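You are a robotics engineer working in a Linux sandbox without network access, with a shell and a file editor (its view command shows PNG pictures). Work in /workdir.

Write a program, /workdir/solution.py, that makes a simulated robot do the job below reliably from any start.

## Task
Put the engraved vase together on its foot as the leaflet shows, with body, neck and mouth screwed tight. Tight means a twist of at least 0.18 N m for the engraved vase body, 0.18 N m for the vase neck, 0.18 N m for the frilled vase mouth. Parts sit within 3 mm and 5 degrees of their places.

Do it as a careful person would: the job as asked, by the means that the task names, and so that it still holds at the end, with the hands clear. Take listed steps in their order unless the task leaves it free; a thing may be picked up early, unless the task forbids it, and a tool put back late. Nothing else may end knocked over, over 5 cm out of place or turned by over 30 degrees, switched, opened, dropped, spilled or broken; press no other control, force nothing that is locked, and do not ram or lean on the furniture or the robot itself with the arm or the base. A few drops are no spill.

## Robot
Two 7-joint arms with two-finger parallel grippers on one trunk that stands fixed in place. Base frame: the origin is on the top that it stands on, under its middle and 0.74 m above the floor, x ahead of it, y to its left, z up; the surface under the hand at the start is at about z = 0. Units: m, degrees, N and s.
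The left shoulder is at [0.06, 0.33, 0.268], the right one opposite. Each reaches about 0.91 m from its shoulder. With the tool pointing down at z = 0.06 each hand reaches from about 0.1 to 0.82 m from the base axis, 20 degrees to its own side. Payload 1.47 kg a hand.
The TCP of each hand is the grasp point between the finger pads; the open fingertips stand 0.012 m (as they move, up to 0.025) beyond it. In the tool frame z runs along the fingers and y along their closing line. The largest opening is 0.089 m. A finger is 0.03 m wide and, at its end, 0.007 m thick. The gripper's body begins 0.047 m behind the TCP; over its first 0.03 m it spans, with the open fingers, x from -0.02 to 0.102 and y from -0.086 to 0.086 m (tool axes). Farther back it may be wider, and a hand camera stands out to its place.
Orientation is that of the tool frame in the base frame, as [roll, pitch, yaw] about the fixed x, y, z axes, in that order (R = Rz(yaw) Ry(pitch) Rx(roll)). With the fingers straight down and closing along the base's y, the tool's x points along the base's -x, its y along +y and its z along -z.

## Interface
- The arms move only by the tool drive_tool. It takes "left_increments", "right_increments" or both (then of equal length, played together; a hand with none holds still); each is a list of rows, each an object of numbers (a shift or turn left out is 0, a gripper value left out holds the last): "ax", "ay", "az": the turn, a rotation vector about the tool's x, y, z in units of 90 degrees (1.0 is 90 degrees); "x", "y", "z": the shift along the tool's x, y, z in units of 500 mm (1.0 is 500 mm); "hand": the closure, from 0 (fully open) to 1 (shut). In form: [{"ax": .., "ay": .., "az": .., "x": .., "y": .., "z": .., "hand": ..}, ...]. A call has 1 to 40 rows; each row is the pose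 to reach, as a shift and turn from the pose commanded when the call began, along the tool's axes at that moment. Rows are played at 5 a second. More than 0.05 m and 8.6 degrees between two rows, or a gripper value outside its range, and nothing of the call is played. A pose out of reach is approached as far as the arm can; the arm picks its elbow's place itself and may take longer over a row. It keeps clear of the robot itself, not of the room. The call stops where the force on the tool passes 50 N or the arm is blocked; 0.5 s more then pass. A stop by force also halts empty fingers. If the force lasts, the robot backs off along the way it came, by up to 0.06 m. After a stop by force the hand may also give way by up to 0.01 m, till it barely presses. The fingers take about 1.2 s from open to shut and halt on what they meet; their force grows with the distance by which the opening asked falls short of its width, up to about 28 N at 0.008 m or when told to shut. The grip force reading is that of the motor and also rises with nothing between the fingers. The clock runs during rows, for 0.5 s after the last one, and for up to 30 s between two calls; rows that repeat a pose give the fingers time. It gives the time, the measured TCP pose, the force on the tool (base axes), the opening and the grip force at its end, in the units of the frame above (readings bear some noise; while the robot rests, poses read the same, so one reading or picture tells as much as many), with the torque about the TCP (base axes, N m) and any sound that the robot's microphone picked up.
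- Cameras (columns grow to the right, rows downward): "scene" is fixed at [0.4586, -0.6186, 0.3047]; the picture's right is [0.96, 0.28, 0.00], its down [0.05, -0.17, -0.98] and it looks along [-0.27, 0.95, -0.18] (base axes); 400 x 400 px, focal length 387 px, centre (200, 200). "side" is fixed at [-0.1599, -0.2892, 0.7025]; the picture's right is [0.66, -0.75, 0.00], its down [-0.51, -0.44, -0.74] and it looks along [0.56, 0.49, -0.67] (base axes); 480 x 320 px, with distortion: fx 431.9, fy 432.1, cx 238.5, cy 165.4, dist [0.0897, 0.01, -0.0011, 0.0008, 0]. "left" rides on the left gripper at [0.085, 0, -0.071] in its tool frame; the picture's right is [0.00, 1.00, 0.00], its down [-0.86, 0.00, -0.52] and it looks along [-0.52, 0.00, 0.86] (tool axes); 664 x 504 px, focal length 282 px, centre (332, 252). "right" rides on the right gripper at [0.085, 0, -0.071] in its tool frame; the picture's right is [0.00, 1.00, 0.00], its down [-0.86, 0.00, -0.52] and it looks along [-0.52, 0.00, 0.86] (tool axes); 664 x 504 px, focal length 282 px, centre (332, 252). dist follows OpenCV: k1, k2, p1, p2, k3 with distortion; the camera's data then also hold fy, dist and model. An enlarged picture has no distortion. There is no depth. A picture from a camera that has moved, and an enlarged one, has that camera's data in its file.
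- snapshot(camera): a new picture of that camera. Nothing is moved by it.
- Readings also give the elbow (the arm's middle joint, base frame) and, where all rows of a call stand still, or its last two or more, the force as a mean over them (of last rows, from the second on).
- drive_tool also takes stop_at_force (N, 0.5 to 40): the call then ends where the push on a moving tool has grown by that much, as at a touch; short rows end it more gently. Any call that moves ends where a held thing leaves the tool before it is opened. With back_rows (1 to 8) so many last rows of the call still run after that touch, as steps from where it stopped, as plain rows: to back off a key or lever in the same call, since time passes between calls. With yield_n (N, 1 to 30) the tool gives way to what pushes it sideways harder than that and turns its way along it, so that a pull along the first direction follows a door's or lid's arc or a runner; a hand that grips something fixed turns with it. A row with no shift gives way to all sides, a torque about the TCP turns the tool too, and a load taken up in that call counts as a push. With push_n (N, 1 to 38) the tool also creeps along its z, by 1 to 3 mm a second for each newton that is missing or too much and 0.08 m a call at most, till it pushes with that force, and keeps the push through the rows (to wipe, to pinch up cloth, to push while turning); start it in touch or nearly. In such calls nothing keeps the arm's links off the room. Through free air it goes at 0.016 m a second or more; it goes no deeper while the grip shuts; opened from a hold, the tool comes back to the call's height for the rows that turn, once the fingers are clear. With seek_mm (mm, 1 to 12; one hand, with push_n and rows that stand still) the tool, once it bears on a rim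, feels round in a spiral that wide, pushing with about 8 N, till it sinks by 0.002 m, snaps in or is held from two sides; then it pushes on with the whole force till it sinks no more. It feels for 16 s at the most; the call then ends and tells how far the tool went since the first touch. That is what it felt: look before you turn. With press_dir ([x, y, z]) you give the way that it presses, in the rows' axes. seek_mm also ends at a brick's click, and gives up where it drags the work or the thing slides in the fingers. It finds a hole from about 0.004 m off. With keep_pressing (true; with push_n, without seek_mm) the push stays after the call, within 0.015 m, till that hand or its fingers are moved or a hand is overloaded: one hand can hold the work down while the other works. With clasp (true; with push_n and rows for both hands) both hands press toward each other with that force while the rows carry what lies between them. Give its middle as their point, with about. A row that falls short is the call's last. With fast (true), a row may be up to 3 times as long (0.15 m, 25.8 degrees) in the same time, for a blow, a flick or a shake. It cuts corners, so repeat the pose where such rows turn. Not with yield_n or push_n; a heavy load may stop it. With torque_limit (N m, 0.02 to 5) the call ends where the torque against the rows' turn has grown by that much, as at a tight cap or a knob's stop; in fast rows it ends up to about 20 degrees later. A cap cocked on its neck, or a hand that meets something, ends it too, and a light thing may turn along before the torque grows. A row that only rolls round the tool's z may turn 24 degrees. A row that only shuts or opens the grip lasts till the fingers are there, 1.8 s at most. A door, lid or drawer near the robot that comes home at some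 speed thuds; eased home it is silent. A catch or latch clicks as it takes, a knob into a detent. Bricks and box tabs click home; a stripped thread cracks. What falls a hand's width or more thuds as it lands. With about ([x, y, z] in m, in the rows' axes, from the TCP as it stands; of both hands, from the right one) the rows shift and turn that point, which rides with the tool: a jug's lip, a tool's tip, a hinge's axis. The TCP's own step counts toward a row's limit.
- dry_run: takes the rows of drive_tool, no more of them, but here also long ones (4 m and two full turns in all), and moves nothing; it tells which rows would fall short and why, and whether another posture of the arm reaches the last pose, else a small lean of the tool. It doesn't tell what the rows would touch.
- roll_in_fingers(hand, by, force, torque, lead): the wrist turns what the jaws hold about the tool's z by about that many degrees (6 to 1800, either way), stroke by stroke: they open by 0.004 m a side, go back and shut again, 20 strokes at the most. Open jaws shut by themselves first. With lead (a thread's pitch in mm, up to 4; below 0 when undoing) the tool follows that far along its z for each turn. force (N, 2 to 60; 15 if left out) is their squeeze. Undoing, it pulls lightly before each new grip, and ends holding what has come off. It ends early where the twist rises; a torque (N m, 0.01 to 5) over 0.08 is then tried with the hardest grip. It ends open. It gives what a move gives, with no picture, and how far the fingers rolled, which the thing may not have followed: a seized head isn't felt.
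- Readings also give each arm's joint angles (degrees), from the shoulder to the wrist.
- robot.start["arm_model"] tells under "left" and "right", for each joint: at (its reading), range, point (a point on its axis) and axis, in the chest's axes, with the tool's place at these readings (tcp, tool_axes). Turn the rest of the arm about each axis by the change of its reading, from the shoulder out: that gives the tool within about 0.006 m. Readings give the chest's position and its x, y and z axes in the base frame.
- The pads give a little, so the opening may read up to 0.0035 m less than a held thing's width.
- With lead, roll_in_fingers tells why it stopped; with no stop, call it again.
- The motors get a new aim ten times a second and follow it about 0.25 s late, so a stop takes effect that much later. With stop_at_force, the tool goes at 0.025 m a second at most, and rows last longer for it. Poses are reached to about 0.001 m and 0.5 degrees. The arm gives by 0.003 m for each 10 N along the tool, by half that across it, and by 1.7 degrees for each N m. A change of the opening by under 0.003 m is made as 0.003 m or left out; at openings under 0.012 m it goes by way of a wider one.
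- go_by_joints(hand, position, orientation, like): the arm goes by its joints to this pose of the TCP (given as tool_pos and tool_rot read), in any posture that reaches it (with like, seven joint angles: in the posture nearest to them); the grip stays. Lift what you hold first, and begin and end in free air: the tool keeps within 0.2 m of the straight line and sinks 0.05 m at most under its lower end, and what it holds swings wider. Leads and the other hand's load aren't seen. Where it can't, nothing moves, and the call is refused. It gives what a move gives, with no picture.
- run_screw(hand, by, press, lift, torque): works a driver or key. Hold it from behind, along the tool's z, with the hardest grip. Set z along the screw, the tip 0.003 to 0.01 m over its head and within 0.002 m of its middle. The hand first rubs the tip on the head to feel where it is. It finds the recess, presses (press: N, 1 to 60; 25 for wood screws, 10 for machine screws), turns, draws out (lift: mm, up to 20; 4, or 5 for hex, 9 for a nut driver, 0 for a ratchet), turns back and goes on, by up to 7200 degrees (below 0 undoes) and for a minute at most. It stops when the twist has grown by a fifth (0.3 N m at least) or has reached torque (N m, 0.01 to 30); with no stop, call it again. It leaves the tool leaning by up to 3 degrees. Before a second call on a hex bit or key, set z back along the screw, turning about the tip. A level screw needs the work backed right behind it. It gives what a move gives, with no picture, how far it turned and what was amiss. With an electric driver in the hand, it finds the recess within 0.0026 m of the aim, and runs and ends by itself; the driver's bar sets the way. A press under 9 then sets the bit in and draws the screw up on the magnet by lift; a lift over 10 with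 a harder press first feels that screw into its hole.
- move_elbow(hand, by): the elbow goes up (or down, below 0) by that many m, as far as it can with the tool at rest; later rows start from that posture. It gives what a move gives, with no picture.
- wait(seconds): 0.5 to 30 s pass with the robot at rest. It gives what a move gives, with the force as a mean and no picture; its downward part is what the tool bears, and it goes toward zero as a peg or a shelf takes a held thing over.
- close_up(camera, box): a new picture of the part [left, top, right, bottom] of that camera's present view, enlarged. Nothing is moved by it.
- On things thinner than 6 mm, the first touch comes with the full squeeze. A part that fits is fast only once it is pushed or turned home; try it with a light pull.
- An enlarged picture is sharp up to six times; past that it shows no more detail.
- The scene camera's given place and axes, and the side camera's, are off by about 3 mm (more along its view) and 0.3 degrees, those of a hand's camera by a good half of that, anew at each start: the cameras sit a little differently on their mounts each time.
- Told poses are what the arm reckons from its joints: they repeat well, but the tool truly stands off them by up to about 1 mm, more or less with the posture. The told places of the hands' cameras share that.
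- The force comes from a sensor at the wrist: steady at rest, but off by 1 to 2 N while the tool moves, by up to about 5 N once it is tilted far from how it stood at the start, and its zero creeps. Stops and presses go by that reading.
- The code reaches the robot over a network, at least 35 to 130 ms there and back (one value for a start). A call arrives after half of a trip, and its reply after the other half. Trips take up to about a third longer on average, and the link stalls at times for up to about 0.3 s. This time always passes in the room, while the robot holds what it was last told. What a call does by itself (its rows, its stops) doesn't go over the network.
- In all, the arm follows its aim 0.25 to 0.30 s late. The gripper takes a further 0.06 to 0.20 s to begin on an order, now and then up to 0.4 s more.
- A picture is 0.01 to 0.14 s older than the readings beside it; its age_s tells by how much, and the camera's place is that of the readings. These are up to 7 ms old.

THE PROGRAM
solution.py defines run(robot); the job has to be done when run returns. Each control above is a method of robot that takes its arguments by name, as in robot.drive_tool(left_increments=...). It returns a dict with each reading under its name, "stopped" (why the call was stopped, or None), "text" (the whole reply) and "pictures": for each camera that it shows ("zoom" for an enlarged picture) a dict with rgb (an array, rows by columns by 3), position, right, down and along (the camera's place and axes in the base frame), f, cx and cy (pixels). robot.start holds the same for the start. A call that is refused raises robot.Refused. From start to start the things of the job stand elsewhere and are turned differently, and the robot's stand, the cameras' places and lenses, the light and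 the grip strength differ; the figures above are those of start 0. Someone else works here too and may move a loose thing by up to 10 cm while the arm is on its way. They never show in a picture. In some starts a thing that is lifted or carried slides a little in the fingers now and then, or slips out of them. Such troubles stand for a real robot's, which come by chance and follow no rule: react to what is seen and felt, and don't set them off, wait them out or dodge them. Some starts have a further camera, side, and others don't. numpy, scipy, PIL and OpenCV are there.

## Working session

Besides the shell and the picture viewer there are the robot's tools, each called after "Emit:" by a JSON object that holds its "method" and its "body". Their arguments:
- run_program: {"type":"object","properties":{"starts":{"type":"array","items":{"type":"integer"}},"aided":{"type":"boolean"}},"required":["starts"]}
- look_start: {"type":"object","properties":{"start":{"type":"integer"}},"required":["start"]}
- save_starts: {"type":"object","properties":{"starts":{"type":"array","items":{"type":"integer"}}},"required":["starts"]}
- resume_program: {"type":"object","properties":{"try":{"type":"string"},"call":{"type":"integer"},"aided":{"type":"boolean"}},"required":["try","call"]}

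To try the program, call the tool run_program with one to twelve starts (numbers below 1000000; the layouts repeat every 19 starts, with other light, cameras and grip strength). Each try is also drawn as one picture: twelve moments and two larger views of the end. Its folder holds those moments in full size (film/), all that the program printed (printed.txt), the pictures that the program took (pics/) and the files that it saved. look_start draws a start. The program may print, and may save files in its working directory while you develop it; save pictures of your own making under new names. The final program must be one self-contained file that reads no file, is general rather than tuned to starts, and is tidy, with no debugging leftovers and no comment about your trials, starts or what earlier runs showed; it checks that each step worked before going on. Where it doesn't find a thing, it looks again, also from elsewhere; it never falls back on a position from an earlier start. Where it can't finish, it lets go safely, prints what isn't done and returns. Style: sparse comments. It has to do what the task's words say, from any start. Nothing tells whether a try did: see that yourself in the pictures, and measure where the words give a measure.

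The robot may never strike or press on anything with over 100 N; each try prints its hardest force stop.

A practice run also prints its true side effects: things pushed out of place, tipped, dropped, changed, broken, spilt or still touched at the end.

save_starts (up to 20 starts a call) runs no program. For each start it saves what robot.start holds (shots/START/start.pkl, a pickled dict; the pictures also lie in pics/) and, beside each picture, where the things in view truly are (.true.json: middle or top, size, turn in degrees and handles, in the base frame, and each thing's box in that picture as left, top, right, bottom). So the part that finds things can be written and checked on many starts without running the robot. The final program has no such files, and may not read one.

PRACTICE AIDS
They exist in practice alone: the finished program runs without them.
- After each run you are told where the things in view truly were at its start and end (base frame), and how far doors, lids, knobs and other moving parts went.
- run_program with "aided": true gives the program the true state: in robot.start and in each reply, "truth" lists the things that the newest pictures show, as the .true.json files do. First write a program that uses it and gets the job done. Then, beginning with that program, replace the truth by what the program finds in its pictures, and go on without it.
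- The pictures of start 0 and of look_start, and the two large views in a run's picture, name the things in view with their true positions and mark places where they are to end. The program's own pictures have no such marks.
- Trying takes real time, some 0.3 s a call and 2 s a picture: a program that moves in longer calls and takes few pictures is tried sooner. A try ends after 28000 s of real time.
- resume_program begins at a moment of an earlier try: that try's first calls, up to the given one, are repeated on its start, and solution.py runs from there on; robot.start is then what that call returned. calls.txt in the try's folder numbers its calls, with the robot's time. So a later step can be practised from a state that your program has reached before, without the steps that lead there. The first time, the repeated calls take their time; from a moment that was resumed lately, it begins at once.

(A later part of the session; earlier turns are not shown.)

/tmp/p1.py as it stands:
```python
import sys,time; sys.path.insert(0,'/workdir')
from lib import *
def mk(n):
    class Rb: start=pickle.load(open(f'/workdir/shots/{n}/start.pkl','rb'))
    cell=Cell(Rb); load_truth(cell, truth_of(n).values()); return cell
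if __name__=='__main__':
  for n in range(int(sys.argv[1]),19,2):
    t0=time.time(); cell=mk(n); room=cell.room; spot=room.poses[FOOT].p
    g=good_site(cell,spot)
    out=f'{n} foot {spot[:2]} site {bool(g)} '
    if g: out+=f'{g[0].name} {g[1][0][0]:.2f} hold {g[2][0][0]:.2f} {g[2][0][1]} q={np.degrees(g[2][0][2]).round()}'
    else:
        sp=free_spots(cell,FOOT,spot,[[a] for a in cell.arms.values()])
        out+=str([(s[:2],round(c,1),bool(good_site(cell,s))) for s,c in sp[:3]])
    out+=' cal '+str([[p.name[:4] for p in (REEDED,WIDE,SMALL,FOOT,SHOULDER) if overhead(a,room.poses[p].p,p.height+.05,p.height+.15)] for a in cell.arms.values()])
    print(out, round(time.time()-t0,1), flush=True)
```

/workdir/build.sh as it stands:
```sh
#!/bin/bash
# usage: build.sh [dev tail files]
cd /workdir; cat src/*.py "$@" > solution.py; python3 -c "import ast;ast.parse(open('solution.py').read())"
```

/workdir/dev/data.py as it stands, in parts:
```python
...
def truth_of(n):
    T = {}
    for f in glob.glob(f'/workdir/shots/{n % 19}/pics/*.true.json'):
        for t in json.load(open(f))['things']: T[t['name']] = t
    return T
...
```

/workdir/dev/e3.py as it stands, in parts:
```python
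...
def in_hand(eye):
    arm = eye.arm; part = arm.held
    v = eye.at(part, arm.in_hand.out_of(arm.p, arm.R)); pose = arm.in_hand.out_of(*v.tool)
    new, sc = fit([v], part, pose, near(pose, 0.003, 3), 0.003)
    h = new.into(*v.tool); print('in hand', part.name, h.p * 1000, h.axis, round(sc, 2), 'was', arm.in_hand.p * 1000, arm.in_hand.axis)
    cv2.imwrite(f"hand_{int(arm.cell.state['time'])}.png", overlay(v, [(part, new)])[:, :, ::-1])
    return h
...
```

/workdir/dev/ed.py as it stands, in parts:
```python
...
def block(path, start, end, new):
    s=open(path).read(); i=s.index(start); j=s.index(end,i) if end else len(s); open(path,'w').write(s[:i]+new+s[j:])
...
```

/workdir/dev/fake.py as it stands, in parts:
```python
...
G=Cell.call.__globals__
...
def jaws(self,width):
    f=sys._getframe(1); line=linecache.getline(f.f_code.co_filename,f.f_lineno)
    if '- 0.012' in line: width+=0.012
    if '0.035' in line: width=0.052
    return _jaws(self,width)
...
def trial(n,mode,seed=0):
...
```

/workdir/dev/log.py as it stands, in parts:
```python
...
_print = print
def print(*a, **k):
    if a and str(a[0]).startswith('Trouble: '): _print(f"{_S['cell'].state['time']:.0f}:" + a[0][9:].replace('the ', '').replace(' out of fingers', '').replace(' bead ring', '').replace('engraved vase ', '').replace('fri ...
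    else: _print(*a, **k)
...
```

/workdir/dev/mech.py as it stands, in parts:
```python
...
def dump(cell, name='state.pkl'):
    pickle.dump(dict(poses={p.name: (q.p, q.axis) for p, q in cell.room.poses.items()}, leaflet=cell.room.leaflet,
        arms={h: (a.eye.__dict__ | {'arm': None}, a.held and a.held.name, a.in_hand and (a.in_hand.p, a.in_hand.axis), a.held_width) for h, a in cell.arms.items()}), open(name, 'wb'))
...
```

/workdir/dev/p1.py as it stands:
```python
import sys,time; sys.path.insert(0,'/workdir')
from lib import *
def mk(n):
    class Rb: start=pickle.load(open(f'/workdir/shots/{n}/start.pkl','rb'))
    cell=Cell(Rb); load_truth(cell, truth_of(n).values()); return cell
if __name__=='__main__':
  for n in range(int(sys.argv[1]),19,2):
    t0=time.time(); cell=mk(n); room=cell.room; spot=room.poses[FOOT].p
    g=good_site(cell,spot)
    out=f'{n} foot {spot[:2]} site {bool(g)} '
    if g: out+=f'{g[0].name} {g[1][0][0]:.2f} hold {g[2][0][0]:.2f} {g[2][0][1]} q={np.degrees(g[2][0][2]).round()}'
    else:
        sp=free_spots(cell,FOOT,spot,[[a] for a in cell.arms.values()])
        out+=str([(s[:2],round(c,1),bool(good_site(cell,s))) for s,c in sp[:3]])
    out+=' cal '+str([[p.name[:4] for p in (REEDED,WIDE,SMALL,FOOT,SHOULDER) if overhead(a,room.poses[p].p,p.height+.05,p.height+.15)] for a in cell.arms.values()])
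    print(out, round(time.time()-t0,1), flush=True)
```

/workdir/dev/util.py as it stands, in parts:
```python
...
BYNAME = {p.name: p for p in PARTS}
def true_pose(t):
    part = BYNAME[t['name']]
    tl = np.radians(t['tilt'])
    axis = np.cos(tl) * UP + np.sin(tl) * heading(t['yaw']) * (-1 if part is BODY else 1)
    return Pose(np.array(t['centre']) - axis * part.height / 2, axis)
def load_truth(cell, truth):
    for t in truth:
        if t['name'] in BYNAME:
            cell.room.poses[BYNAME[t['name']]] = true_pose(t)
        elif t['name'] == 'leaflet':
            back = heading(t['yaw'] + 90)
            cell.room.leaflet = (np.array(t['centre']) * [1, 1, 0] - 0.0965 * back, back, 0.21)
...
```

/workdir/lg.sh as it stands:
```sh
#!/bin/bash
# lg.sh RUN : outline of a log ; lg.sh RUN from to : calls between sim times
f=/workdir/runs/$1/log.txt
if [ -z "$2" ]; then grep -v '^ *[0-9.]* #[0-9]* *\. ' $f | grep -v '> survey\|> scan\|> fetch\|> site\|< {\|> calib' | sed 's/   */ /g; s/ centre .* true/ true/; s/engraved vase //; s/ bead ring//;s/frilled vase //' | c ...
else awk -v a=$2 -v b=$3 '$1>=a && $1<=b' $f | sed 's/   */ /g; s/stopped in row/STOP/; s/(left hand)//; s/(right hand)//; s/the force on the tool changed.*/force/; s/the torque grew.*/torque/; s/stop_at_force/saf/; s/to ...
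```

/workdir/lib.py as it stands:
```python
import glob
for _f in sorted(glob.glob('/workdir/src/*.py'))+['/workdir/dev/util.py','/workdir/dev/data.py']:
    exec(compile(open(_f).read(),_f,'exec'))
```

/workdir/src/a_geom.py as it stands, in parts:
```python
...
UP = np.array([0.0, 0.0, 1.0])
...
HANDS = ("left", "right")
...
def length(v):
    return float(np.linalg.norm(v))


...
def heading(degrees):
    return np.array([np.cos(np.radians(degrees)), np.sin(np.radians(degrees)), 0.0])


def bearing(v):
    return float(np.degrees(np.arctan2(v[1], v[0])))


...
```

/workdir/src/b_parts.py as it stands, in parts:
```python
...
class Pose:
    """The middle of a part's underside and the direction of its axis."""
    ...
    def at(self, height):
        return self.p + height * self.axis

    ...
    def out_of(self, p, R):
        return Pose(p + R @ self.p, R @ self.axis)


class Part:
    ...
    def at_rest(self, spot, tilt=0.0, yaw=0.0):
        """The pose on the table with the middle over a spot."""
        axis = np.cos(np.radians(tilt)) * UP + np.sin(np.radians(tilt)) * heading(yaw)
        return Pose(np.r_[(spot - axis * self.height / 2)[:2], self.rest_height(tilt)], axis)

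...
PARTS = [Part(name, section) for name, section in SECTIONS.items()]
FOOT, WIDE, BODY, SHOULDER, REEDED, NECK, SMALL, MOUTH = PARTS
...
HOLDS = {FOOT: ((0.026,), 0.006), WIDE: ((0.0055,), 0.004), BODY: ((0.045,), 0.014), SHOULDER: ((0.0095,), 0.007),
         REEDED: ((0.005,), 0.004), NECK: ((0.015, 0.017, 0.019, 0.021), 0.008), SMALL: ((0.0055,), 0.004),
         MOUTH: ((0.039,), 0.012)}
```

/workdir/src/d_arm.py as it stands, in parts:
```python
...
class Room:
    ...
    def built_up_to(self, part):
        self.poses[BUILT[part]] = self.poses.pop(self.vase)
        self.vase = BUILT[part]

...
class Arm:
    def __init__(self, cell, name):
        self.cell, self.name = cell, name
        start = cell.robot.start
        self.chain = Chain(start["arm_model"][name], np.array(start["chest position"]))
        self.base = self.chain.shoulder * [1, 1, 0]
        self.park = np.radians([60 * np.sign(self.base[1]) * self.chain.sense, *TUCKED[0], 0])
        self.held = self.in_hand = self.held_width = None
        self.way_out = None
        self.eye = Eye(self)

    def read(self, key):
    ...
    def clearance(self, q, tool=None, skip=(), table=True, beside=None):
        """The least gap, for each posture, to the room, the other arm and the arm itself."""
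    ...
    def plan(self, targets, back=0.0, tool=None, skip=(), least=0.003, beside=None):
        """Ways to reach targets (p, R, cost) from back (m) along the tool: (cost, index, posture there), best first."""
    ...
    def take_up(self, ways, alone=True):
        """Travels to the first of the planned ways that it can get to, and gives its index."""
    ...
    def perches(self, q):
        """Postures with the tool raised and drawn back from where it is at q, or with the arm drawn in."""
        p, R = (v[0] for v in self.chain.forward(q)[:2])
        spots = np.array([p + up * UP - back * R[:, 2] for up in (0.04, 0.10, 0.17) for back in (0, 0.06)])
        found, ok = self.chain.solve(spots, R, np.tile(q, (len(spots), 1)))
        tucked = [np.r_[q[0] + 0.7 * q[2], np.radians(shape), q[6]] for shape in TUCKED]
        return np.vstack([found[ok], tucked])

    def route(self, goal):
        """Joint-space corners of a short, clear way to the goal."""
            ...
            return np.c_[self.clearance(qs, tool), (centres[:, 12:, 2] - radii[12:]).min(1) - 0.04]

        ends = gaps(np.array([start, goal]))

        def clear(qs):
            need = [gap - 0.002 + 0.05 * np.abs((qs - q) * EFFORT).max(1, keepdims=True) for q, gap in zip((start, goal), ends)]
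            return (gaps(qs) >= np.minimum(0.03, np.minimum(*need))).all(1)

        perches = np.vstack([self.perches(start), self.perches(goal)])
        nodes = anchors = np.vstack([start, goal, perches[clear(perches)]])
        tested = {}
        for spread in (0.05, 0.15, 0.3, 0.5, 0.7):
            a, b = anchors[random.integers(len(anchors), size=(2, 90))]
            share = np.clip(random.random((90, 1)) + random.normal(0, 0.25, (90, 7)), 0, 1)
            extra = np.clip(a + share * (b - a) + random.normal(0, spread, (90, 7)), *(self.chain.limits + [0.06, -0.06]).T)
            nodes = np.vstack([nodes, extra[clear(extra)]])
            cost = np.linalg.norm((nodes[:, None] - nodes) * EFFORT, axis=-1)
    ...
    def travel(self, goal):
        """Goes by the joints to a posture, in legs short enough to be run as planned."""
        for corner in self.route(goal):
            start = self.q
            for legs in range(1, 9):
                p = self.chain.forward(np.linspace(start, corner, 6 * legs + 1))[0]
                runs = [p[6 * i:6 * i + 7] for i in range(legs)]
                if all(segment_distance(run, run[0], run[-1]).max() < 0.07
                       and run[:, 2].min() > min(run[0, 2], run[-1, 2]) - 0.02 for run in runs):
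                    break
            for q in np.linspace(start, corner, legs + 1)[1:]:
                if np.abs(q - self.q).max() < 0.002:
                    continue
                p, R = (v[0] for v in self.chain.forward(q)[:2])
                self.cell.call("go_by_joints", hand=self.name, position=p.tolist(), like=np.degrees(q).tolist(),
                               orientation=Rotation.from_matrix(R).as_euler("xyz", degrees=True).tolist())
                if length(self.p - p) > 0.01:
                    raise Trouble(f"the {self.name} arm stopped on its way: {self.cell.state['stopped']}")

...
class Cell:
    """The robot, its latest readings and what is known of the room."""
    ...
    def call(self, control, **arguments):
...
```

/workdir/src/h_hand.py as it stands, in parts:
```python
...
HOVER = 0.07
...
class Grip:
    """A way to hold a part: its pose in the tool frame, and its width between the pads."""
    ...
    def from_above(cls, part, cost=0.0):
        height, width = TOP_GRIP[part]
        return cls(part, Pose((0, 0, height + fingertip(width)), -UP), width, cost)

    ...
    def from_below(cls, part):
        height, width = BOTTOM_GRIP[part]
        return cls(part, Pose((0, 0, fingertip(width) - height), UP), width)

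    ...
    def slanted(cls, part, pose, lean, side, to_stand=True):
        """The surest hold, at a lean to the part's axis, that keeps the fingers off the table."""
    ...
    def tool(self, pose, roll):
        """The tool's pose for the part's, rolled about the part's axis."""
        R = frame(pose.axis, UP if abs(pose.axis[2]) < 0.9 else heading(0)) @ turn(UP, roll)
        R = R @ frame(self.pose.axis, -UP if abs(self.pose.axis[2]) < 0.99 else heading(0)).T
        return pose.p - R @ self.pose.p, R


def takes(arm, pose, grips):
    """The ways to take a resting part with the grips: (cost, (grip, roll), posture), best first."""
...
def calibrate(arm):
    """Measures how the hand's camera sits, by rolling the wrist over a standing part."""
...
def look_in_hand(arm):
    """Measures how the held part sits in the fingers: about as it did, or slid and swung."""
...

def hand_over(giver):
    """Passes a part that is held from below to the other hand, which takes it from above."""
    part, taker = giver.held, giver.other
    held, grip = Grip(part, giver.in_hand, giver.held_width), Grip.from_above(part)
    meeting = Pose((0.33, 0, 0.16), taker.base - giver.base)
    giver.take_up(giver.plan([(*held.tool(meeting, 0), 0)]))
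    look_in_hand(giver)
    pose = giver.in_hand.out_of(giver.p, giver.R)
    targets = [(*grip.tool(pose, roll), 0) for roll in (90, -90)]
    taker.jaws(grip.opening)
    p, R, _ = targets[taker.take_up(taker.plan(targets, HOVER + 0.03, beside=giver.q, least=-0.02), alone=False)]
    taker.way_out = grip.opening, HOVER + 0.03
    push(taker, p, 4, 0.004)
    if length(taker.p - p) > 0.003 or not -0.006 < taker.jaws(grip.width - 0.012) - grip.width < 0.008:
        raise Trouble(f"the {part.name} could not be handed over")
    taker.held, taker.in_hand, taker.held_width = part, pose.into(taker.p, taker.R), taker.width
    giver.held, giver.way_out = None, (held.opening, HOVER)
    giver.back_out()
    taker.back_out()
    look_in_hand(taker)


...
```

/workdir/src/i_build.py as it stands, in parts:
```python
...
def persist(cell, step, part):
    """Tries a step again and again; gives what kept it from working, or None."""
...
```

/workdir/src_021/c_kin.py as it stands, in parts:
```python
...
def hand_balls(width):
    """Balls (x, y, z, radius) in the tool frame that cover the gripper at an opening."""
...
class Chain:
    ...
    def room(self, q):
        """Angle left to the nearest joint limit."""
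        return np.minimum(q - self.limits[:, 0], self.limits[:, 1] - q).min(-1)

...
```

```bash
cd /workdir && cat > dev/res.py <<'EOF'
def resume(robot, stage, first):
    for h in HANDS: robot.start.setdefault("pictures", {})[h] = robot.snapshot(camera=h)["pictures"][h]
    cell = Cell(robot); T = {}
    for cam in ('scene', 'left', 'right'):
        for t in cell.call('snapshot', camera=cam)['truth']: T[t['name']] = t
    load_truth(cell, T.values()); _print({k: (v['centre'], v['tilt']) for k, v in T.items() if k == stage.name})
    for p in PARTS[1:PARTS.index(stage) + 1]: cell.room.poses.pop(p, None)
    cell.room.built_up_to(stage)
    if 'leaflet' not in T: cell.room.leaflet = (np.array([0.553, 0.279, 0]), heading(-6), 0.22)
    _S['cell'] = cell
    persist(cell, lambda c, _: [calibrate(a) for a in c.arms.values()], stage)
    return cell
EOF
cat > dev/e11.py <<'EOF'
def run(robot):
    cell = resume(robot, REEDED, REEDED)
    print(persist(cell, put_on, REEDED))
EOF
./build.sh dev/util.py dev/log.py dev/res.py dev/e11.py
```

```text
(no output)
```

Emit:
{"method": "resume_program", "body": {"try": "031_start104", "call": 270, "aided": true}}

```text
start 104: the program ran to its end; ended at 477 s after 84 calls; force stops 0; side effects: none; picture: runs/032_start104/film.png
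truly, at the start (base frame, m): vase foot middle [0.408, 0.265, 0.019], turned -104.0 degrees; wide bead ring middle [0.321, 0.243, 0.006], turned -149.0 degrees; vase shoulder middle [0.403, -0.003, 0.013], turned 123.0 degrees; reeded bead ring middle [0.351, 0.346, 0.005], turned 49.0 degrees; small bead ring middle [0.238, 0.002, 0.006], turned -8.0 degrees; engraved vase body middle [0.347, 0.165, 0.025], turned -158.0 degrees; vase neck middle [0.431, 0.059, 0.013], turned -100.0 degrees; frilled vase mouth middle [0.213, 0.153, 0.02], turned -7.0 degrees; leaflet middle [0.649, 0.27, 0.133], turned -96.0 degrees
truly, at the end (base frame, m): vase foot middle [0.411, 0.264, 0.019], turned -141.0 degrees; wide bead ring middle [0.411, 0.263, 0.022], turned -121.0 degrees; vase shoulder middle [0.411, 0.264, 0.149], turned -143.0 degrees; reeded bead ring middle [0.411, 0.263, 0.166], turned 176.0 degrees; small bead ring middle [0.238, 0.002, 0.006], turned -8.0 degrees; engraved vase body middle [0.411, 0.264, 0.105], turned 17.0 degrees; vase neck middle [0.431, 0.059, 0.013], turned -100.0 degrees; frilled vase mouth middle [0.213, 0.153, 0.02], turned -7.0 degrees; leaflet middle [0.649, 0.27, 0.133], turned -96.0 degrees; dented tin middle [0.325, -1.05, 0.024], turned -90.0 degrees
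{'reeded bead ring': ([0.406, 0.263, 0.181], 59)}
None
```

```bash
cd /workdir && W=230 ./lg.sh 032_start104 | tail -22
```

```text
 381.3 #6 [1] look_at small ([240.7 2.1 4.8] [0.002 0.003 1. ]) [0.64] true ([0.238, 0.002, 0.006], -8.0, 0) 
 393.4 #20 < [-1.7 -1.7 6.4] [-0.03 0.22 0.13]
 404.4 #26 [2] look_at small ([240.5 3.6 -0.4] [-0.001 -0. 1. ]) [0.75] true ([0.238, 0.002, 0.006], -8.0, 0) 
 419.0 #40 < [ 1.9 -0.4 -0.7] [0.01 0.2 0.08]
 419.0 #40 > put_on reeded
 432.2 #49 [3] look_down reeded ([410.2 266.8 162.8] [-0.001 -0. 1. ]) [0.08, 0.12, 0.11] true ([0.406, 0.263, 0.181], 95.0, 59) 
 432.2 #49 YAWS reeded {'foot': (-141, 19.0), 'body': (17, 105.0), 'neck': (-100, 13.0), 'mout': (-7, 20.0)}
 436.2 #53 > pick left reeded 
 442.3 #57 [4] look_at reeded ([410.2 263.3 179.2] [-0.801 -0.285 0.526]) [0.87] true ([0.406, 0.263, 0.181], 95.0, 59) 
 450.0 #63 [5] look_in_hand reeded ([378.4 252.3 219.8] [-0.81 -0.276 0.517]) [0.81, 0.84, 0.84] true ([0.374, 0.251, 0.222], 94.0, 59) in hand ([ 0.5 0.1 25.6] [-0.011 -0.003 -1. ])
 452.5 #64 > lower_on_stud left
 456.0 #68 [6] look_down vase ([411.9 263.9 -1.1] [-0.004 -0. 1. ]) [0.53, 0.54, 0.54] true ([0.411, 0.264, 0.019], -141.0, 0) 
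 456.0 #69 [7] look_in_hand reeded ([411.4 263.9 233.2] [-0.004 -0.016 1. ]) [0.84, 0.86, 0.86] true ([0.411, 0.264, 0.238], 176.0, 1) in hand ([ 0.4 0.1 25.7] [-0.014 -0.007 -1. ])
 476.7 #82 [8] look_down reeded ([411.9 263.5 162.1] [0.002 0.002 1. ]) [0.49, 0.69, 0.69] true ([0.411, 0.263, 0.166], 176.0, 0) 
 476.7 #82 YAWS reeded {'foot': (-141, 19.0), 'body': (17, 105.0), 'neck': (-100, 13.0), 'mout': (-7, 20.0)}
```

```bash
cd /workdir; ./build.sh dev/util.py dev/log.py dev/e10.py; export OMP_NUM_THREADS=1 OPENBLAS_NUM_THREADS=1; nohup python3 dev/fake.py md 0 57 > /tmp/fmd.txt 2>&1 &
```

```text
(no output)
```

Emit:
{"method": "run_program", "body": {"starts": [111], "aided": true}}

```text
start 111: the program ran to its end; ended at 667 s after 600 calls; force stops 0; side effects: sv body is still touched; sv neck is still touched; picture: runs/033_start111/film.png
truly, at the start (base frame, m): vase foot middle [0.337, 0.337, 0.019], turned 121.0 degrees; wide bead ring middle [0.505, 0.296, 0.006], turned -146.0 degrees; vase shoulder middle [0.495, 0.088, 0.013], turned -178.0 degrees; reeded bead ring middle [0.482, 0.461, 0.005], turned 137.0 degrees; small bead ring middle [0.203, 0.136, 0.006], turned -94.0 degrees; engraved vase body middle [0.395, 0.159, 0.025], turned -88.0 degrees; vase neck middle [0.272, 0.227, 0.013], turned -65.0 degrees; frilled vase mouth middle [0.169, 0.264, 0.02], turned 142.0 degrees; leaflet middle [0.66, 0.314, 0.133], turned -91.0 degrees; polished show vase middle [0.705, 0.76, 0.201], turned -90.0 degrees
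truly, at the end (base frame, m): vase foot middle [0.338, 0.341, 0.019], turned 77.0 degrees; wide bead ring middle [0.338, 0.342, 0.022], turned -5.0 degrees; vase shoulder middle [0.338, 0.341, 0.149], turned 104.0 degrees; reeded bead ring middle [0.339, 0.341, 0.166], turned -170.0 degrees; small bead ring middle [0.203, 0.136, 0.006], turned -94.0 degrees; engraved vase body middle [0.338, 0.341, 0.105], turned 74.0 degrees; vase neck middle [0.338, 0.341, 0.195], turned -86.0 degrees; frilled vase mouth middle [0.169, 0.264, 0.02], turned 142.0 degrees; leaflet middle [0.66, 0.314, 0.133], turned -91.0 degrees
 body twist 0.3; 313:fingers missed vase shoulder; 14 12 202.3 3(255,118) 3(251,117) 3(249,117) 4(246,117) 3(243,117) 3(240,117) 3(237,117) 2(234,117) 1(231,117) -1(228,117) 2(225,117) 6(222,117) 10(219,117) 13(216,117)
1 6 204.5 3(228,117) 3(225,117) 5(223,117) 5(221,117) 6(220,117) 10(218,117) 13(216,117)
14 14 204.5 2(228,117) 2(225,117) 6(222,117) 9(219,117) 12(216,117) 14(214,117)
7 6 205.1 2(225,117) 5(222,117) 5(220,117) 10(217,117) 16(214,117)
1 6 207.2 3(226,117) 3(223,117) 8(220,117) 9(217,117) 15(215,117) 17(213,117) 21(210,117) 24(208,117) 15(208,117) 26(206,117) 30(205,117) 28(203,116) 23(204,117) 22(204,117)
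7 7 208.0 20(204,117) 17(204,117) 23(204,117) 31(204,117) 35(203,117) 27(202,117) 27(202,117) 25(202,117) 21(202,117) 16(202,117) 20(202,117) 28(202,117) 32(202,116) 29(202,116)
14 12 207.9 23(202,116) 24(201,116) 19(201,116) 17(201,116) 20(201,116) 29(201,116) 35(201,116) 30(201,116) 27(201,116) 24(201,116) 18(201,116) 17(201,116) 24(201,116) 30(201,116)
20 19 206.9 36(200,116) 34(200,115) 29(200,115) 28(200,115) 24(200,115) 16(200,115) 21(200,115) 30(201,116) 30(200,116) 27(200,116) 20(200,116) 19(200,116) 15(200,116) 16(200,116)
 neck twist None; DEV LIMIT
t 667.0
```

```bash
sleep 560; cd /workdir; sed 's/ bead ring//g; s/engraved vase //g; s/frilled vase //g; s/vase //g; s/ moves [0-9]* [0-9]*//; s/None//' /tmp/fmd.txt | cut -c1-330
```

```text
0 0 20s ['wide', 'body', 'neck', 'neck'] small@[0.29 0.11]/|body@[0.42 0.21]/84.7|OK 3 
1 0 35s ['body', 'shoulder', 'neck'] shoulder@[ 0.44 -0.02]/|shoulder@[ 0.47 -0.06]/180|out of the left arm's reach/put_on/fetch/shift/shift/hand_over/take_up|OK 4 
2 0 18s ['body', 'neck', 'small', 'mouth'] small@[0.09 0.02]/|mouth@[0.47 0.36]/180|OK 3 
3 0 51s ['body', 'body', 'neck', 'neck', 'mouth'] small@[0.24 0.21]/|mouth@[0.32 0.38]/66.9|OK 3 
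4 0 34s ['body', 'neck', 'neck'] neck@[0.23 0.04]/|neck@[0.23 0.04]/99.9|no clear way for the right arm/retire/travel/route|OK 4 
5 0 16s ['body', 'neck'] neck@[ 0.34 -0.26]/|neck@[ 0.33 -0.2 ]/99.9|OK 3 
6 0 41s ['body', 'shoulder', 'neck', 'neck', 'mouth'] shoulder@[0.31 0.04]/|shoulder@[ 0.28 -0.03]/180|out of the left arm's reach/put_on/fetch/shift/shift/hand_over/take_up|no clear way for the right arm/retire/travel/route|OK 5 
7 0 35s ['body', 'body', 'neck'] mouth@[0.46 0.23]/|body@[0.12 0.5 ]/84.7|OK 3 
8 0 36s ['body', 'neck', 'mouth'] neck@[0.21 0.  ]/|mouth@[0.35 0.12]/180|OK 3 
9 0 20s ['body', 'neck', 'neck'] shoulder@[ 0.33 -0.06]/|neck@[ 0.41 -0.03]/99.9|OK 3 
10 0 21s ['foot', 'body', 'neck'] small@[0.29 0.11]/|neck@[0.32 0.19]/99.9|OK 3 
11 0 23s ['body', 'reeded', 'neck', 'mouth', 'mouth'] wide@[ 0.33 -0.15]/|mouth@[0.36 0.14]/66.9|OK 3 
12 0 23s ['body', 'neck', 'neck', 'mouth'] reeded@[0.46 0.16]/|mouth@[0.45 0.08]/180|OK 3 
13 0 20s ['body', 'neck', 'mouth'] mouth@[0.42 0.33]/|neck@[0.3  0.07]/99.9|OK 3 
14 0 26s ['body', 'neck'] wide@[ 0.23 -0.06]/|neck@[ 0.35 -0.22]/99.9|OK 3 
15 0 35s ['body', 'shoulder', 'neck', 'mouth'] mouth@[0.18 0.49]/|body@[0.41 0.54]/84.7|OK 3 
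16 0 21s ['body', 'shoulder', 'neck', 'mouth'] reeded@[0.4 0.5]/|shoulder@[0.49 0.1 ]/180|out of the left arm's reach/put_on/fetch/shift/shift/hand_over/take_up|OK 4 ['lay_aside:ik right [  16.   22.   -2.  152.  104.   89. -174.]', 'lay_aside/back_out:gap -0.051']
17 0 16s ['body', 'neck'] neck@[ 0.33 -0.23]/|neck@[ 0.28 -0.18]/99.9|OK 3 
18 0 27s ['body', 'reeded', 'neck', 'mouth'] mouth@[0.44 0.42]/|mouth@[0.45 0.42]/180|OK 3 
0 1 15s ['wide', 'body', 'neck'] small@[0.28 0.11]/|neck@[0.45 0.09]/99.9|OK 3 
1 1 31s ['body', 'neck'] body@[0.17 0.17]/|neck@[ 0.28 -0.23]/99.9|OK 3 
2 1 16s ['body', 'neck', 'mouth'] shoulder@[ 0.38 -0.01]/|mouth@[0.36 0.4 ]/66.9|OK 3 
3 1 49s ['body', 'body', 'neck', 'neck', 'mouth'] reeded@[0.42 0.37]/|mouth@[0.42 0.44]/180|out of the left arm's reach/put_on/fetch/shift/shift/hand_over/take_up|OK 4 
4 1 33s ['body', 'neck', 'neck'] neck@[ 0.11 -0.03]/|neck@[ 0.12 -0.01]/99.9|no clear way for the right arm/retire/travel/route|OK 4 
5 1 17s ['body', 'neck'] body@[0.4 0.3]/|body@[0.39 0.3 ]/84.7|OK 3 
6 1 34s ['body', 'neck', 'neck', 'mouth'] reeded@[0.49 0.05]/|neck@[0.49 0.16]/99.9|OK 3 
7 1 31s ['foot', 'body', 'neck'] foot@[0.21 0.35]/|body@[0.18 0.51]/84.7|OK 3 
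8 1 20s ['body', 'neck'] foot@[0.45 0.01]/|neck@[ 0.24 -0.08]/99.9|OK 3 
9 1 15s ['body', 'shoulder', 'neck'] reeded@[0.3  0.43]/|shoulder@[ 0.33 -0.  ]/180|out of the left arm's reach/put_on/fetch/shift/shift/hand_over/take_up|OK 4 
10 1 26s ['foot', 'body', 'neck', 'neck'] reeded@[0.38 0.31]/|neck@[0.41 0.24]/99.9|OK 3 
11 1 21s ['body', 'reeded', 'neck', 'mouth'] shoulder@[0.29 0.04]/|mouth@[0.38 0.14]/66.9|OK 3 
12 1 27s ['body', 'neck', 'neck', 'mouth'] wide@[0.29 0.19]/|mouth@[0.43 0.06]/66.9|OK 3 
13 1 38s ['body', 'body', 'body', 'body', 'body', 'body', 'body', 'body', 'body', 'body', 'body', 'body', 'body', 'body', 'body', 'body'] body@[0.34 0.32]/|mouth@[0.35 0.39]/66.9|no hand can take the body as it lies/put_on/fetch/shift/shift|Not done: put on the body; screw the engraved  19 
14 1 22s ['body', 'neck'] wide@[ 0.2  -0.09]/|body@[0.3  0.34]/84.7|OK 3 
15 1 27s ['body', 'shoulder', 'neck', 'mouth'] neck@[0.12 0.01]/|body@[0.4  0.43]/84.7|OK 3 
16 1 49s ['body', 'neck', 'mouth', 'mouth', 'mouth', 'mouth', 'mouth', 'mouth', 'mouth', 'mouth', 'mouth', 'mouth', 'mouth', 'mouth', 'mouth', 'mouth', 'mouth', 'mouth'] wide@[0.41 0.29]/|mouth@[0.11 0.22]/66.9|no hand can take the mouth as it lies/put_on/fetch/shift/shift|Not done: put on the mouth; screw the frilled v 19 
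17 1 20s ['body', 'neck', 'neck'] wide@[0.43 0.11]/|neck@[ 0.23 -0.25]/99.9|OK 3 
18 1 23s ['body', 'reeded', 'neck'] shoulder@[0.23 0.03]/|neck@[ 0.37 -0.12]/99.9|OK 3 
0 2 20s ['wide', 'body', 'neck', 'neck', 'mouth'] foot@[ 0.21 -0.15]/|body@[0.42 0.21]/84.7|OK 3 
1 2 37s ['body', 'neck', 'neck'] body@[0.14 0.08]/|neck@[ 0.15 -0.22]/99.9|OK 3 
2 2 21s ['body', 'neck', 'mouth'] wide@[0.36 0.24]/|mouth@[0.3  0.34]/180|OK 3 
3 2 42s ['body', 'neck', 'neck'] body@[0.17 0.54]/|body@[0.17 0.55]/84.7|OK 3 
4 2 33s ['body', 'shoulder', 'neck', 'neck'] neck@[ 0.18 -0.03]/|shoulder@[ 0.47 -0.  ]/180|OK 3 
5 2 19s ['body', 'neck'] reeded@[0.38 0.06]/|neck@[ 0.29 -0.16]/99.9|OK 3 
6 2 40s ['body', 'neck', 'mouth'] reeded@[0.32 0.09]/|neck@[0.46 0.26]/99.9|OK 3 
7 2 38s ['foot', 'body', 'neck', 'mouth'] foot@[0.21 0.34]/|mouth@[0.35 0.27]/180|out of the right arm's reach/put_on/fetch/shift/shift/hand_over/take_up|OK 4 ['lay_aside:ik left [   8.   21.   -7.  154.   92.   92. -174.]', 'lay_aside/back_out:gap -0.051']
8 2 41s ['body', 'neck'] mouth@[0.31 0.28]/|neck@[ 0.31 -0.12]/99.9|OK 3 
9 2 21s ['body', 'neck', 'mouth'] neck@[0.49 0.13]/|mouth@[0.22 0.06]/180|OK 3 
10 2 22s ['foot', 'body', 'neck'] body@[0.42 0.43]/|body@[0.37 0.41]/84.7|OK 3 
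11 2 20s ['body', 'shoulder', 'reeded', 'neck'] wide@[ 0.35 -0.08]/|shoulder@[ 0.23 -0.06]/180|OK 3 
12 2 22s ['body', 'shoulder', 'neck'] foot@[0.17 0.14]/|shoulder@[ 0.34 -0.23]/180|OK 3 
13 2 25s ['body', 'body', 'neck', 'neck', 'mouth'] wide@[ 0.39 -0.13]/|body@[0.25 0.27]/84.7|OK 3 
14 2 23s ['foot', 'body', 'neck', 'mouth'] foot@[0.34 0.32]/|mouth@[ 0.39 -0.06]/66.9|OK 3 
15 2 30s ['body', 'shoulder', 'neck', 'mouth'] small@[0.4  0.04]/|neck@[ 0.27 -0.03]/99.9|OK 3 
16 2 17s ['body', 'neck', 'mouth'] mouth@[0.16 0.17]/|neck@[0.24 0.2 ]/99.9|OK 3 
17 2 23s ['body', 'neck', 'neck'] neck@[ 0.26 -0.4 ]/|neck@[ 0.21 -0.47]/99.9|OK 3 
18 2 22s ['body', 'reeded', 'reeded', 'reeded', 'reeded', 'reeded', 'reeded', 'reeded', 'reeded', 'reeded', 'reeded', 'reeded', 'reeded', 'reeded', 'reeded', 'reeded', 'reeded'] reeded@[0.19 0.35]/|neck@[ 0.43 -0.05]/99.9|no hand can take the reeded as it lies/put_on/fetch/shift/shift|Not done: put on the reeded; put on the neck
```

```bash
cd /workdir && python3 - <<'EOF'
from dev.ed import *
sub(D,"        self.way_out = None\n        self.eye","        self.way_out = None\n        self.came_by = np.zeros((0, 7))\n        self.eye")
sub(D,"np.vstack([self.perches(start), self.perches(goal)])","np.vstack([self.perches(start), self.perches(goal), self.came_by])")
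sub(D,'''        for corner in self.route(goal):
''','''        self.came_by = np.vstack([self.q, self.route(goal)])
        for corner in self.came_by[1:]:
''')
block(H,'def hand_over','    taker.way_out','''def hand_over(giver):
    """Passes a part that is held from below to the other hand, which takes it from above."""
    part, taker = giver.held, giver.other
    held, grip = Grip(part, giver.in_hand, giver.held_width), Grip.from_above(part)

    def crosswise(pose, roll, beside):
        targets = [(*grip.tool(pose, roll + quarter), 0) for quarter in (90, -90)]
        ways = taker.plan(targets, HOVER + 0.03, hand_balls(grip.opening), least=-0.02, beside=beside)
        return [(cost, targets[i][:2], q) for cost, i, q in ways]

    meetings = [(Pose((x, 0, 0.17), taker.base - giver.base - dip * UP), roll)
                for x in (0.28, 0.36) for dip in (0, 0.3) for roll in range(0, 360, 45)]
    ways = giver.plan([(*held.tool(*meeting), 0) for meeting in meetings])
    roll = meetings[giver.take_up([way for way in ways[:20] if crosswise(*meetings[way[1]], way[2])])][1]
    look_in_hand(giver)
    pose = giver.in_hand.out_of(giver.p, giver.R)
    taker.jaws(grip.opening)
    p, R = taker.take_up(crosswise(pose, roll, giver.q), alone=False)
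''')
EOF
cat > /tmp/t2.py <<'EOF'
import sys; sys.path.insert(0,'/workdir'); sys.path.insert(0,'/workdir/dev')
from fake import *
_s=G['shift']
def shift(cell,part,spots):
    try: return _s(cell,part,spots)
    except Trouble as t:
        if 'no hand' in str(t):
            pickle.dump(({p.name:(v.p,v.axis) for p,v in cell.room.poses.items()},cell.room.leaflet),open(f'/tmp/state{sys.argv[1]}.pkl','wb'))
            print(part.name,{p.name[-9:]:(v.at(p.height/2)[:2].round(2).tolist(),round(bearing(v.axis))) for p,v in cell.room.poses.items()},cell.room.leaflet,len(spots),file=sys.stderr); sys.exit()
        raise
G['shift']=shift
k=int(sys.argv[1]); trial(k%19,'md',k//19)
EOF
export OMP_NUM_THREADS=1 OPENBLAS_NUM_THREADS=1; (for k in 32 35 56 1 6 16; do python3 /tmp/t2.py $k; done & for k in 22 28 45 4 23; do python3 /tmp/t2.py $k; done; wait) 2>&1 | sed 's/ bead ring//g; s/engraved vase //g; s/frilled vase //g; s/vase //g' | cut -c1-420
```

```text
body {'body': ([0.34, 0.32], -15), ' shoulder': ([0.43, 0.17], 0), 'bead ring': ([0.34, -0.09], 0), 'neck': ([0.3, -0.02], -124), 'ase mouth': ([0.35, 0.39], 165), 'vase': ([0.14, -0.12], 0)} (array([0.5176, 0.2361, 0.    ]), array([ 0.9986, -0.0523,  0.    ]), 0.21) 8
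mouth {'ase mouth': ([0.11, 0.22], 46), 'vase': ([0.34, 0.34], 0)} (array([0.5645, 0.3157, 0.    ]), array([ 0.9998, -0.0175,  0.    ]), 0.21) 8
reeded {'bead ring': ([0.45, 0.03], 0), 'neck': ([0.43, -0.05], 93), 'ase mouth': ([0.46, 0.33], 0), 'vase': ([0.44, 0.18], 0)} (array([0.5256, 0.0759, 0.    ]), array([0.9986, 0.0523, 0.    ]), 0.21) 8
3 1 58s moves 112 98 ['body', 'body', 'neck', 'neck', 'mouth'] reeded@[0.42 0.37]/None|mouth@[0.42 0.44]/180|OK 3 
9 1 18s moves 68 71 ['body', 'shoulder', 'neck'] reeded@[0.3  0.43]/None|shoulder@[ 0.33 -0.  ]/180|out of the left arm's reach/put_on/fetch/shift/shift/shift/hand_over/take_up|OK 4 
1 0 62s moves 109 101 ['body', 'shoulder', 'neck'] shoulder@[ 0.44 -0.02]/None|shoulder@[ 0.47 -0.06]/180|OK 3 
6 0 40s moves 102 97 ['body', 'shoulder', 'neck', 'neck', 'mouth'] shoulder@[0.31 0.04]/None|shoulder@[ 0.28 -0.03]/180|out of the left arm's reach/put_on/fetch/shift/shift/shift/hand_over/take_up|OK 4 
7 2 56s moves 77 88 ['foot', 'body', 'neck', 'mouth'] foot@[0.21 0.34]/None|mouth@[0.35 0.27]/180|out of the left arm's reach/put_on/fetch/shift/shift/shift/hand_over/take_up|OK 4 
16 0 20s moves 86 85 ['body', 'shoulder', 'neck', 'mouth'] reeded@[0.4 0.5]/None|shoulder@[0.49 0.1 ]/180|out of the right arm's reach/put_on/fetch/shift/shift/shift/hand_over/take_up|OK 4 
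4 0 23s moves 68 76 ['body', 'neck', 'neck'] neck@[0.23 0.04]/None|neck@[0.23 0.04]/99.9|OK 3 
4 1 25s moves 65 73 ['body', 'neck', 'neck'] neck@[ 0.11 -0.03]/None|neck@[ 0.12 -0.01]/99.9|OK 3 
```

```bash
cd /workdir && cat > /tmp/t3.py <<'EOF'
import sys; sys.path.insert(0,'/workdir'); sys.path.insert(0,'/workdir/dev')
from p1 import *
cell=mk(18); room=cell.room
for a in cell.arms.values(): cell.state[f'{a.name}_joint angles']=np.degrees(a.park).tolist()
room.poses={}
part=BYNAME[sys.argv[1]]; L=cell.arms['left']
for r in (0.11,0.13,0.16):
  for b in (-120,-90,-60,-30,0,30,60,90):
    pose=part.at_rest(L.base+r*heading(b)); room.poses={part:pose}; o=[]
    for lean in (0,15,30,45,60):
        gs=[Grip.from_above(part)] if lean==0 else [g for s in (1,-1) if (g:=Grip.slanted(part,pose,lean,s))]
        o.append(''.join(a.name[0] if takes(a,pose,gs) else '.' for a in cell.arms.values()) if gs else 'xx')
    print(f'{r},{b}:'+'|'.join(o),end='  ')
  print()
EOF
cat > /tmp/t4.py <<'EOF'
import sys; sys.path.insert(0,'/workdir'); sys.path.insert(0,'/workdir/dev')
from fake import *
_p=Arm.plan
def plan(self,targets,*a,**k):
    r=_p(self,targets,*a,**k); f=sys._getframe(1).f_code.co_name
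    if f in('hand_over','crosswise'): print(f[0],self.name[0],len(r),end=' ',file=sys.stderr)
    return r
Arm.plan=plan
k=int(sys.argv[1]); trial(k%19,'md',k//19)
EOF
export OMP_NUM_THREADS=1 OPENBLAS_NUM_THREADS=1; (python3 /tmp/t3.py "reeded bead ring" & python3 /tmp/t4.py 28 2>&1 | cut -c1-600; python3 /tmp/t4.py 16 2>&1 | cut -c1-600; wait)
```

```text
0.11,-120:..|..|xx|xx|xx  0.11,-90:..|..|xx|xx|xx  0.11,-60:..|..|xx|xx|xx  0.11,-30:..|..|xx|xx|xx  0.11,0:..|..|xx|xx|xx  0.11,30:..|..|xx|xx|xx  0.11,60:..|..|xx|xx|xx  0.11,90:..|..|xx|xx|xx  
0.13,-120:..|..|xx|xx|xx  0.13,-90:..|..|xx|xx|xx  0.13,-60:..|..|xx|xx|xx  0.13,-30:..|..|xx|xx|xx  0.13,0:..|..|xx|xx|xx  0.13,30:..|..|xx|xx|xx  0.13,60:..|..|xx|xx|xx  0.13,90:..|..|xx|xx|xx  
0.16,-120:..|lr|xx|xx|xx  0.16,-90:..|lr|xx|xx|xx  0.16,-60:..|lr|xx|xx|xx  0.16,-30:..|lr|xx|xx|xx  0.16,0:..|lr|xx|xx|xx  0.16,30:..|l.|xx|xx|xx  0.16,60:..|l.|xx|xx|xx  0.16,90:..|l.|xx|xx|xx  
9 1 18s moves 68 71 ['body', 'shoulder', 'neck'] reeded bead ring@[0.3  0.43]/None|vase shoulder@[ 0.33 -0.  ]/180|out of the left arm's reach/put_on/fetch/shift/shift/hand_over/take_up|OK 4 
h l 97 c r 0 c r 0 c r 0 c r 0 c r 0 c r 0 c r 0 c r 0 c r 0 c r 0 c r 0 c r 0 c r 0 c r 0 c r 0 c r 0 c r 0 c r 0 c r 0 c r 0 
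16 0 20s moves 86 85 ['body', 'shoulder', 'neck', 'mouth'] reeded bead ring@[0.4 0.5]/None|vase shoulder@[0.49 0.1 ]/180|out of the right arm's reach/put_on/fetch/shift/shift/hand_over/take_up|OK 4 
h r 132 c l 0 c l 0 c l 0 c l 0 c l 0 c l 0 c l 0 c l 0 c l 0 c l 0 c l 0 c l 0 c l 0 c l 0 c l 0 c l 0 c l 0 c l 0 c l 0 c l 0 
```

```bash
cd /workdir && cat > /tmp/t3.py <<'EOF'
import sys; sys.path.insert(0,'/workdir'); sys.path.insert(0,'/workdir/dev')
from p1 import *
cell=mk(18); room=cell.room
for a in cell.arms.values(): cell.state[f'{a.name}_joint angles']=np.degrees(a.park).tolist()
L=cell.arms['left']
print({p.name[-9:]: round(min(length((true_pose(t).at(p.height/2)-a.base)[:2]) for n in range(19) for t in [truth_of(n)[p.name]] for a in cell.arms.values()),3) for p in PARTS})
part=REEDED; HOLDS[REEDED]=((0.005,0.007),0.004)
for r in (0.10,0.115,0.13):
  for b in (-90,0,90):
    pose=part.at_rest(L.base+r*heading(b)); room.poses={part:pose}; o=[]
    for lean in (15,20,25,30,35):
        gs=[g for s in (1,-1) if (g:=Grip.slanted(part,pose,lean,s))]
        o.append(''.join(a.name[0] if takes(a,pose,gs) else '.' for a in cell.arms.values()) if gs else 'xx')
    print(f'{r},{b}:'+'|'.join(o),end='  ')
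  print()
for p in (WIDE,SMALL,SHOULDER,MOUTH,FOOT,NECK): print(p.name,[l for l in (15,20,23,25,28,30,35,45) if Grip.slanted(p,p.at_rest(np.zeros(3)),l,1)])
EOF
cat > /tmp/t4.py <<'EOF'
import sys; sys.path.insert(0,'/workdir'); sys.path.insert(0,'/workdir/dev')
from p1 import *
cell=mk(9); room=cell.room; room.poses={}
giver=cell.arms['left']; taker=giver.other; part=SHOULDER
held,grip=Grip.from_below(part),Grip.from_above(part)
for x in (0.28,0.36):
 for roll in (0,45,90,180,270):
  m=Pose((x,0,0.17),taker.base-giver.base); w=giver.plan([(*held.tool(m,roll),0)]); o=[]
  if not w: print(x,roll,'-'); continue
  for qd in (90,-90):
    t=[(*grip.tool(m,roll+qd),0)]; tool=hand_balls(grip.opening)
    ws=taker.plan(t,0.0,tool,least=-1,beside=w[0][2]); w2=taker.plan(t,0.1,tool,least=-1,beside=w[0][2])
    o.append([(round(float(taker.clearance(v[2],tool,(),False,w[0][2])[0]),3),round(float(taker.clearance(v[2],tool,(),False,giver.park)[0]),3)) for v in ws[:1]+w2[:1]])
  print(x,roll,round(w[0][0],1),np.degrees(w[0][2]).round(),o)
EOF
export OMP_NUM_THREADS=1 OPENBLAS_NUM_THREADS=1; (python3 /tmp/t3.py > /tmp/o1 & python3 /tmp/t4.py; wait; cat /tmp/o1)
```

```text
0.28 0 1.7 [   0.    2.   21.  165.  110.   85. -168.] [[(0.024, 0.084), (0.084, 0.084)], [(0.024, 0.084), (0.084, 0.084)]]
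0.28 45 -
0.28 90 1.7 [ 72.   3. -51. 165. 111.  87. 103.] [[(0.024, 0.063), (0.063, 0.063)], [(0.024, 0.09), (0.087, 0.087)]]
0.28 180 0.7 [  1.   2.  19. 165. 110.  85.  12.] [[(0.024, 0.084), (0.084, 0.084)], [(0.024, 0.084), (0.084, 0.084)]]
0.28 270 0.8 [  1.   2.  20. 165. 110.  85. -78.] [[(0.024, 0.09), (0.087, 0.087)], [(0.024, 0.063), (0.063, 0.063)]]
0.36 0 1.0 [  16.   11.   -0.  151.  105.   85. -163.] [[(0.024, 0.084), (0.084, 0.084)], [(0.024, 0.084), (0.084, 0.084)]]
0.36 45 -
0.36 90 0.4 [ 15.  11.   0. 151. 105.  85. 107.] [[(0.024, 0.063), (0.063, 0.063)], [(0.024, 0.091), (0.085, 0.085)]]
0.36 180 0.3 [ 16.  11.   0. 151. 105.  85.  17.] [[(0.024, 0.084), (0.084, 0.084)], [(0.024, 0.084), (0.084, 0.084)]]
0.36 270 0.4 [ 16.  11.   0. 151. 105.  85. -73.] [[(0.024, 0.091), (0.085, 0.085)], [(0.024, 0.063), (0.063, 0.063)]]
{'vase foot': 0.144, 'bead ring': 0.225, 'vase body': 0.164, ' shoulder': 0.168, 'vase neck': 0.201, 'ase mouth': 0.127}
0.1,-90:..|..|l.|lr|lr  0.1,0:..|..|l.|lr|lr  0.1,90:..|..|l.|l.|l.  
0.115,-90:..|..|lr|lr|lr  0.115,0:..|..|lr|lr|lr  0.115,90:..|..|l.|l.|l.  
0.13,-90:..|l.|lr|lr|lr  0.13,0:..|l.|lr|lr|lr  0.13,90:..|l.|l.|l.|l.  
wide bead ring [15, 20, 23, 25, 28, 30]
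small bead ring [15, 20, 23, 25, 28, 30]
vase shoulder [15, 20, 23, 25, 28, 30, 35, 45]
frilled vase mouth [15, 20, 23, 25, 28, 30, 35, 45]
vase foot [15, 20, 23, 25, 28, 30, 35, 45]
vase neck [15, 20, 23, 25, 28, 30, 35, 45]
```

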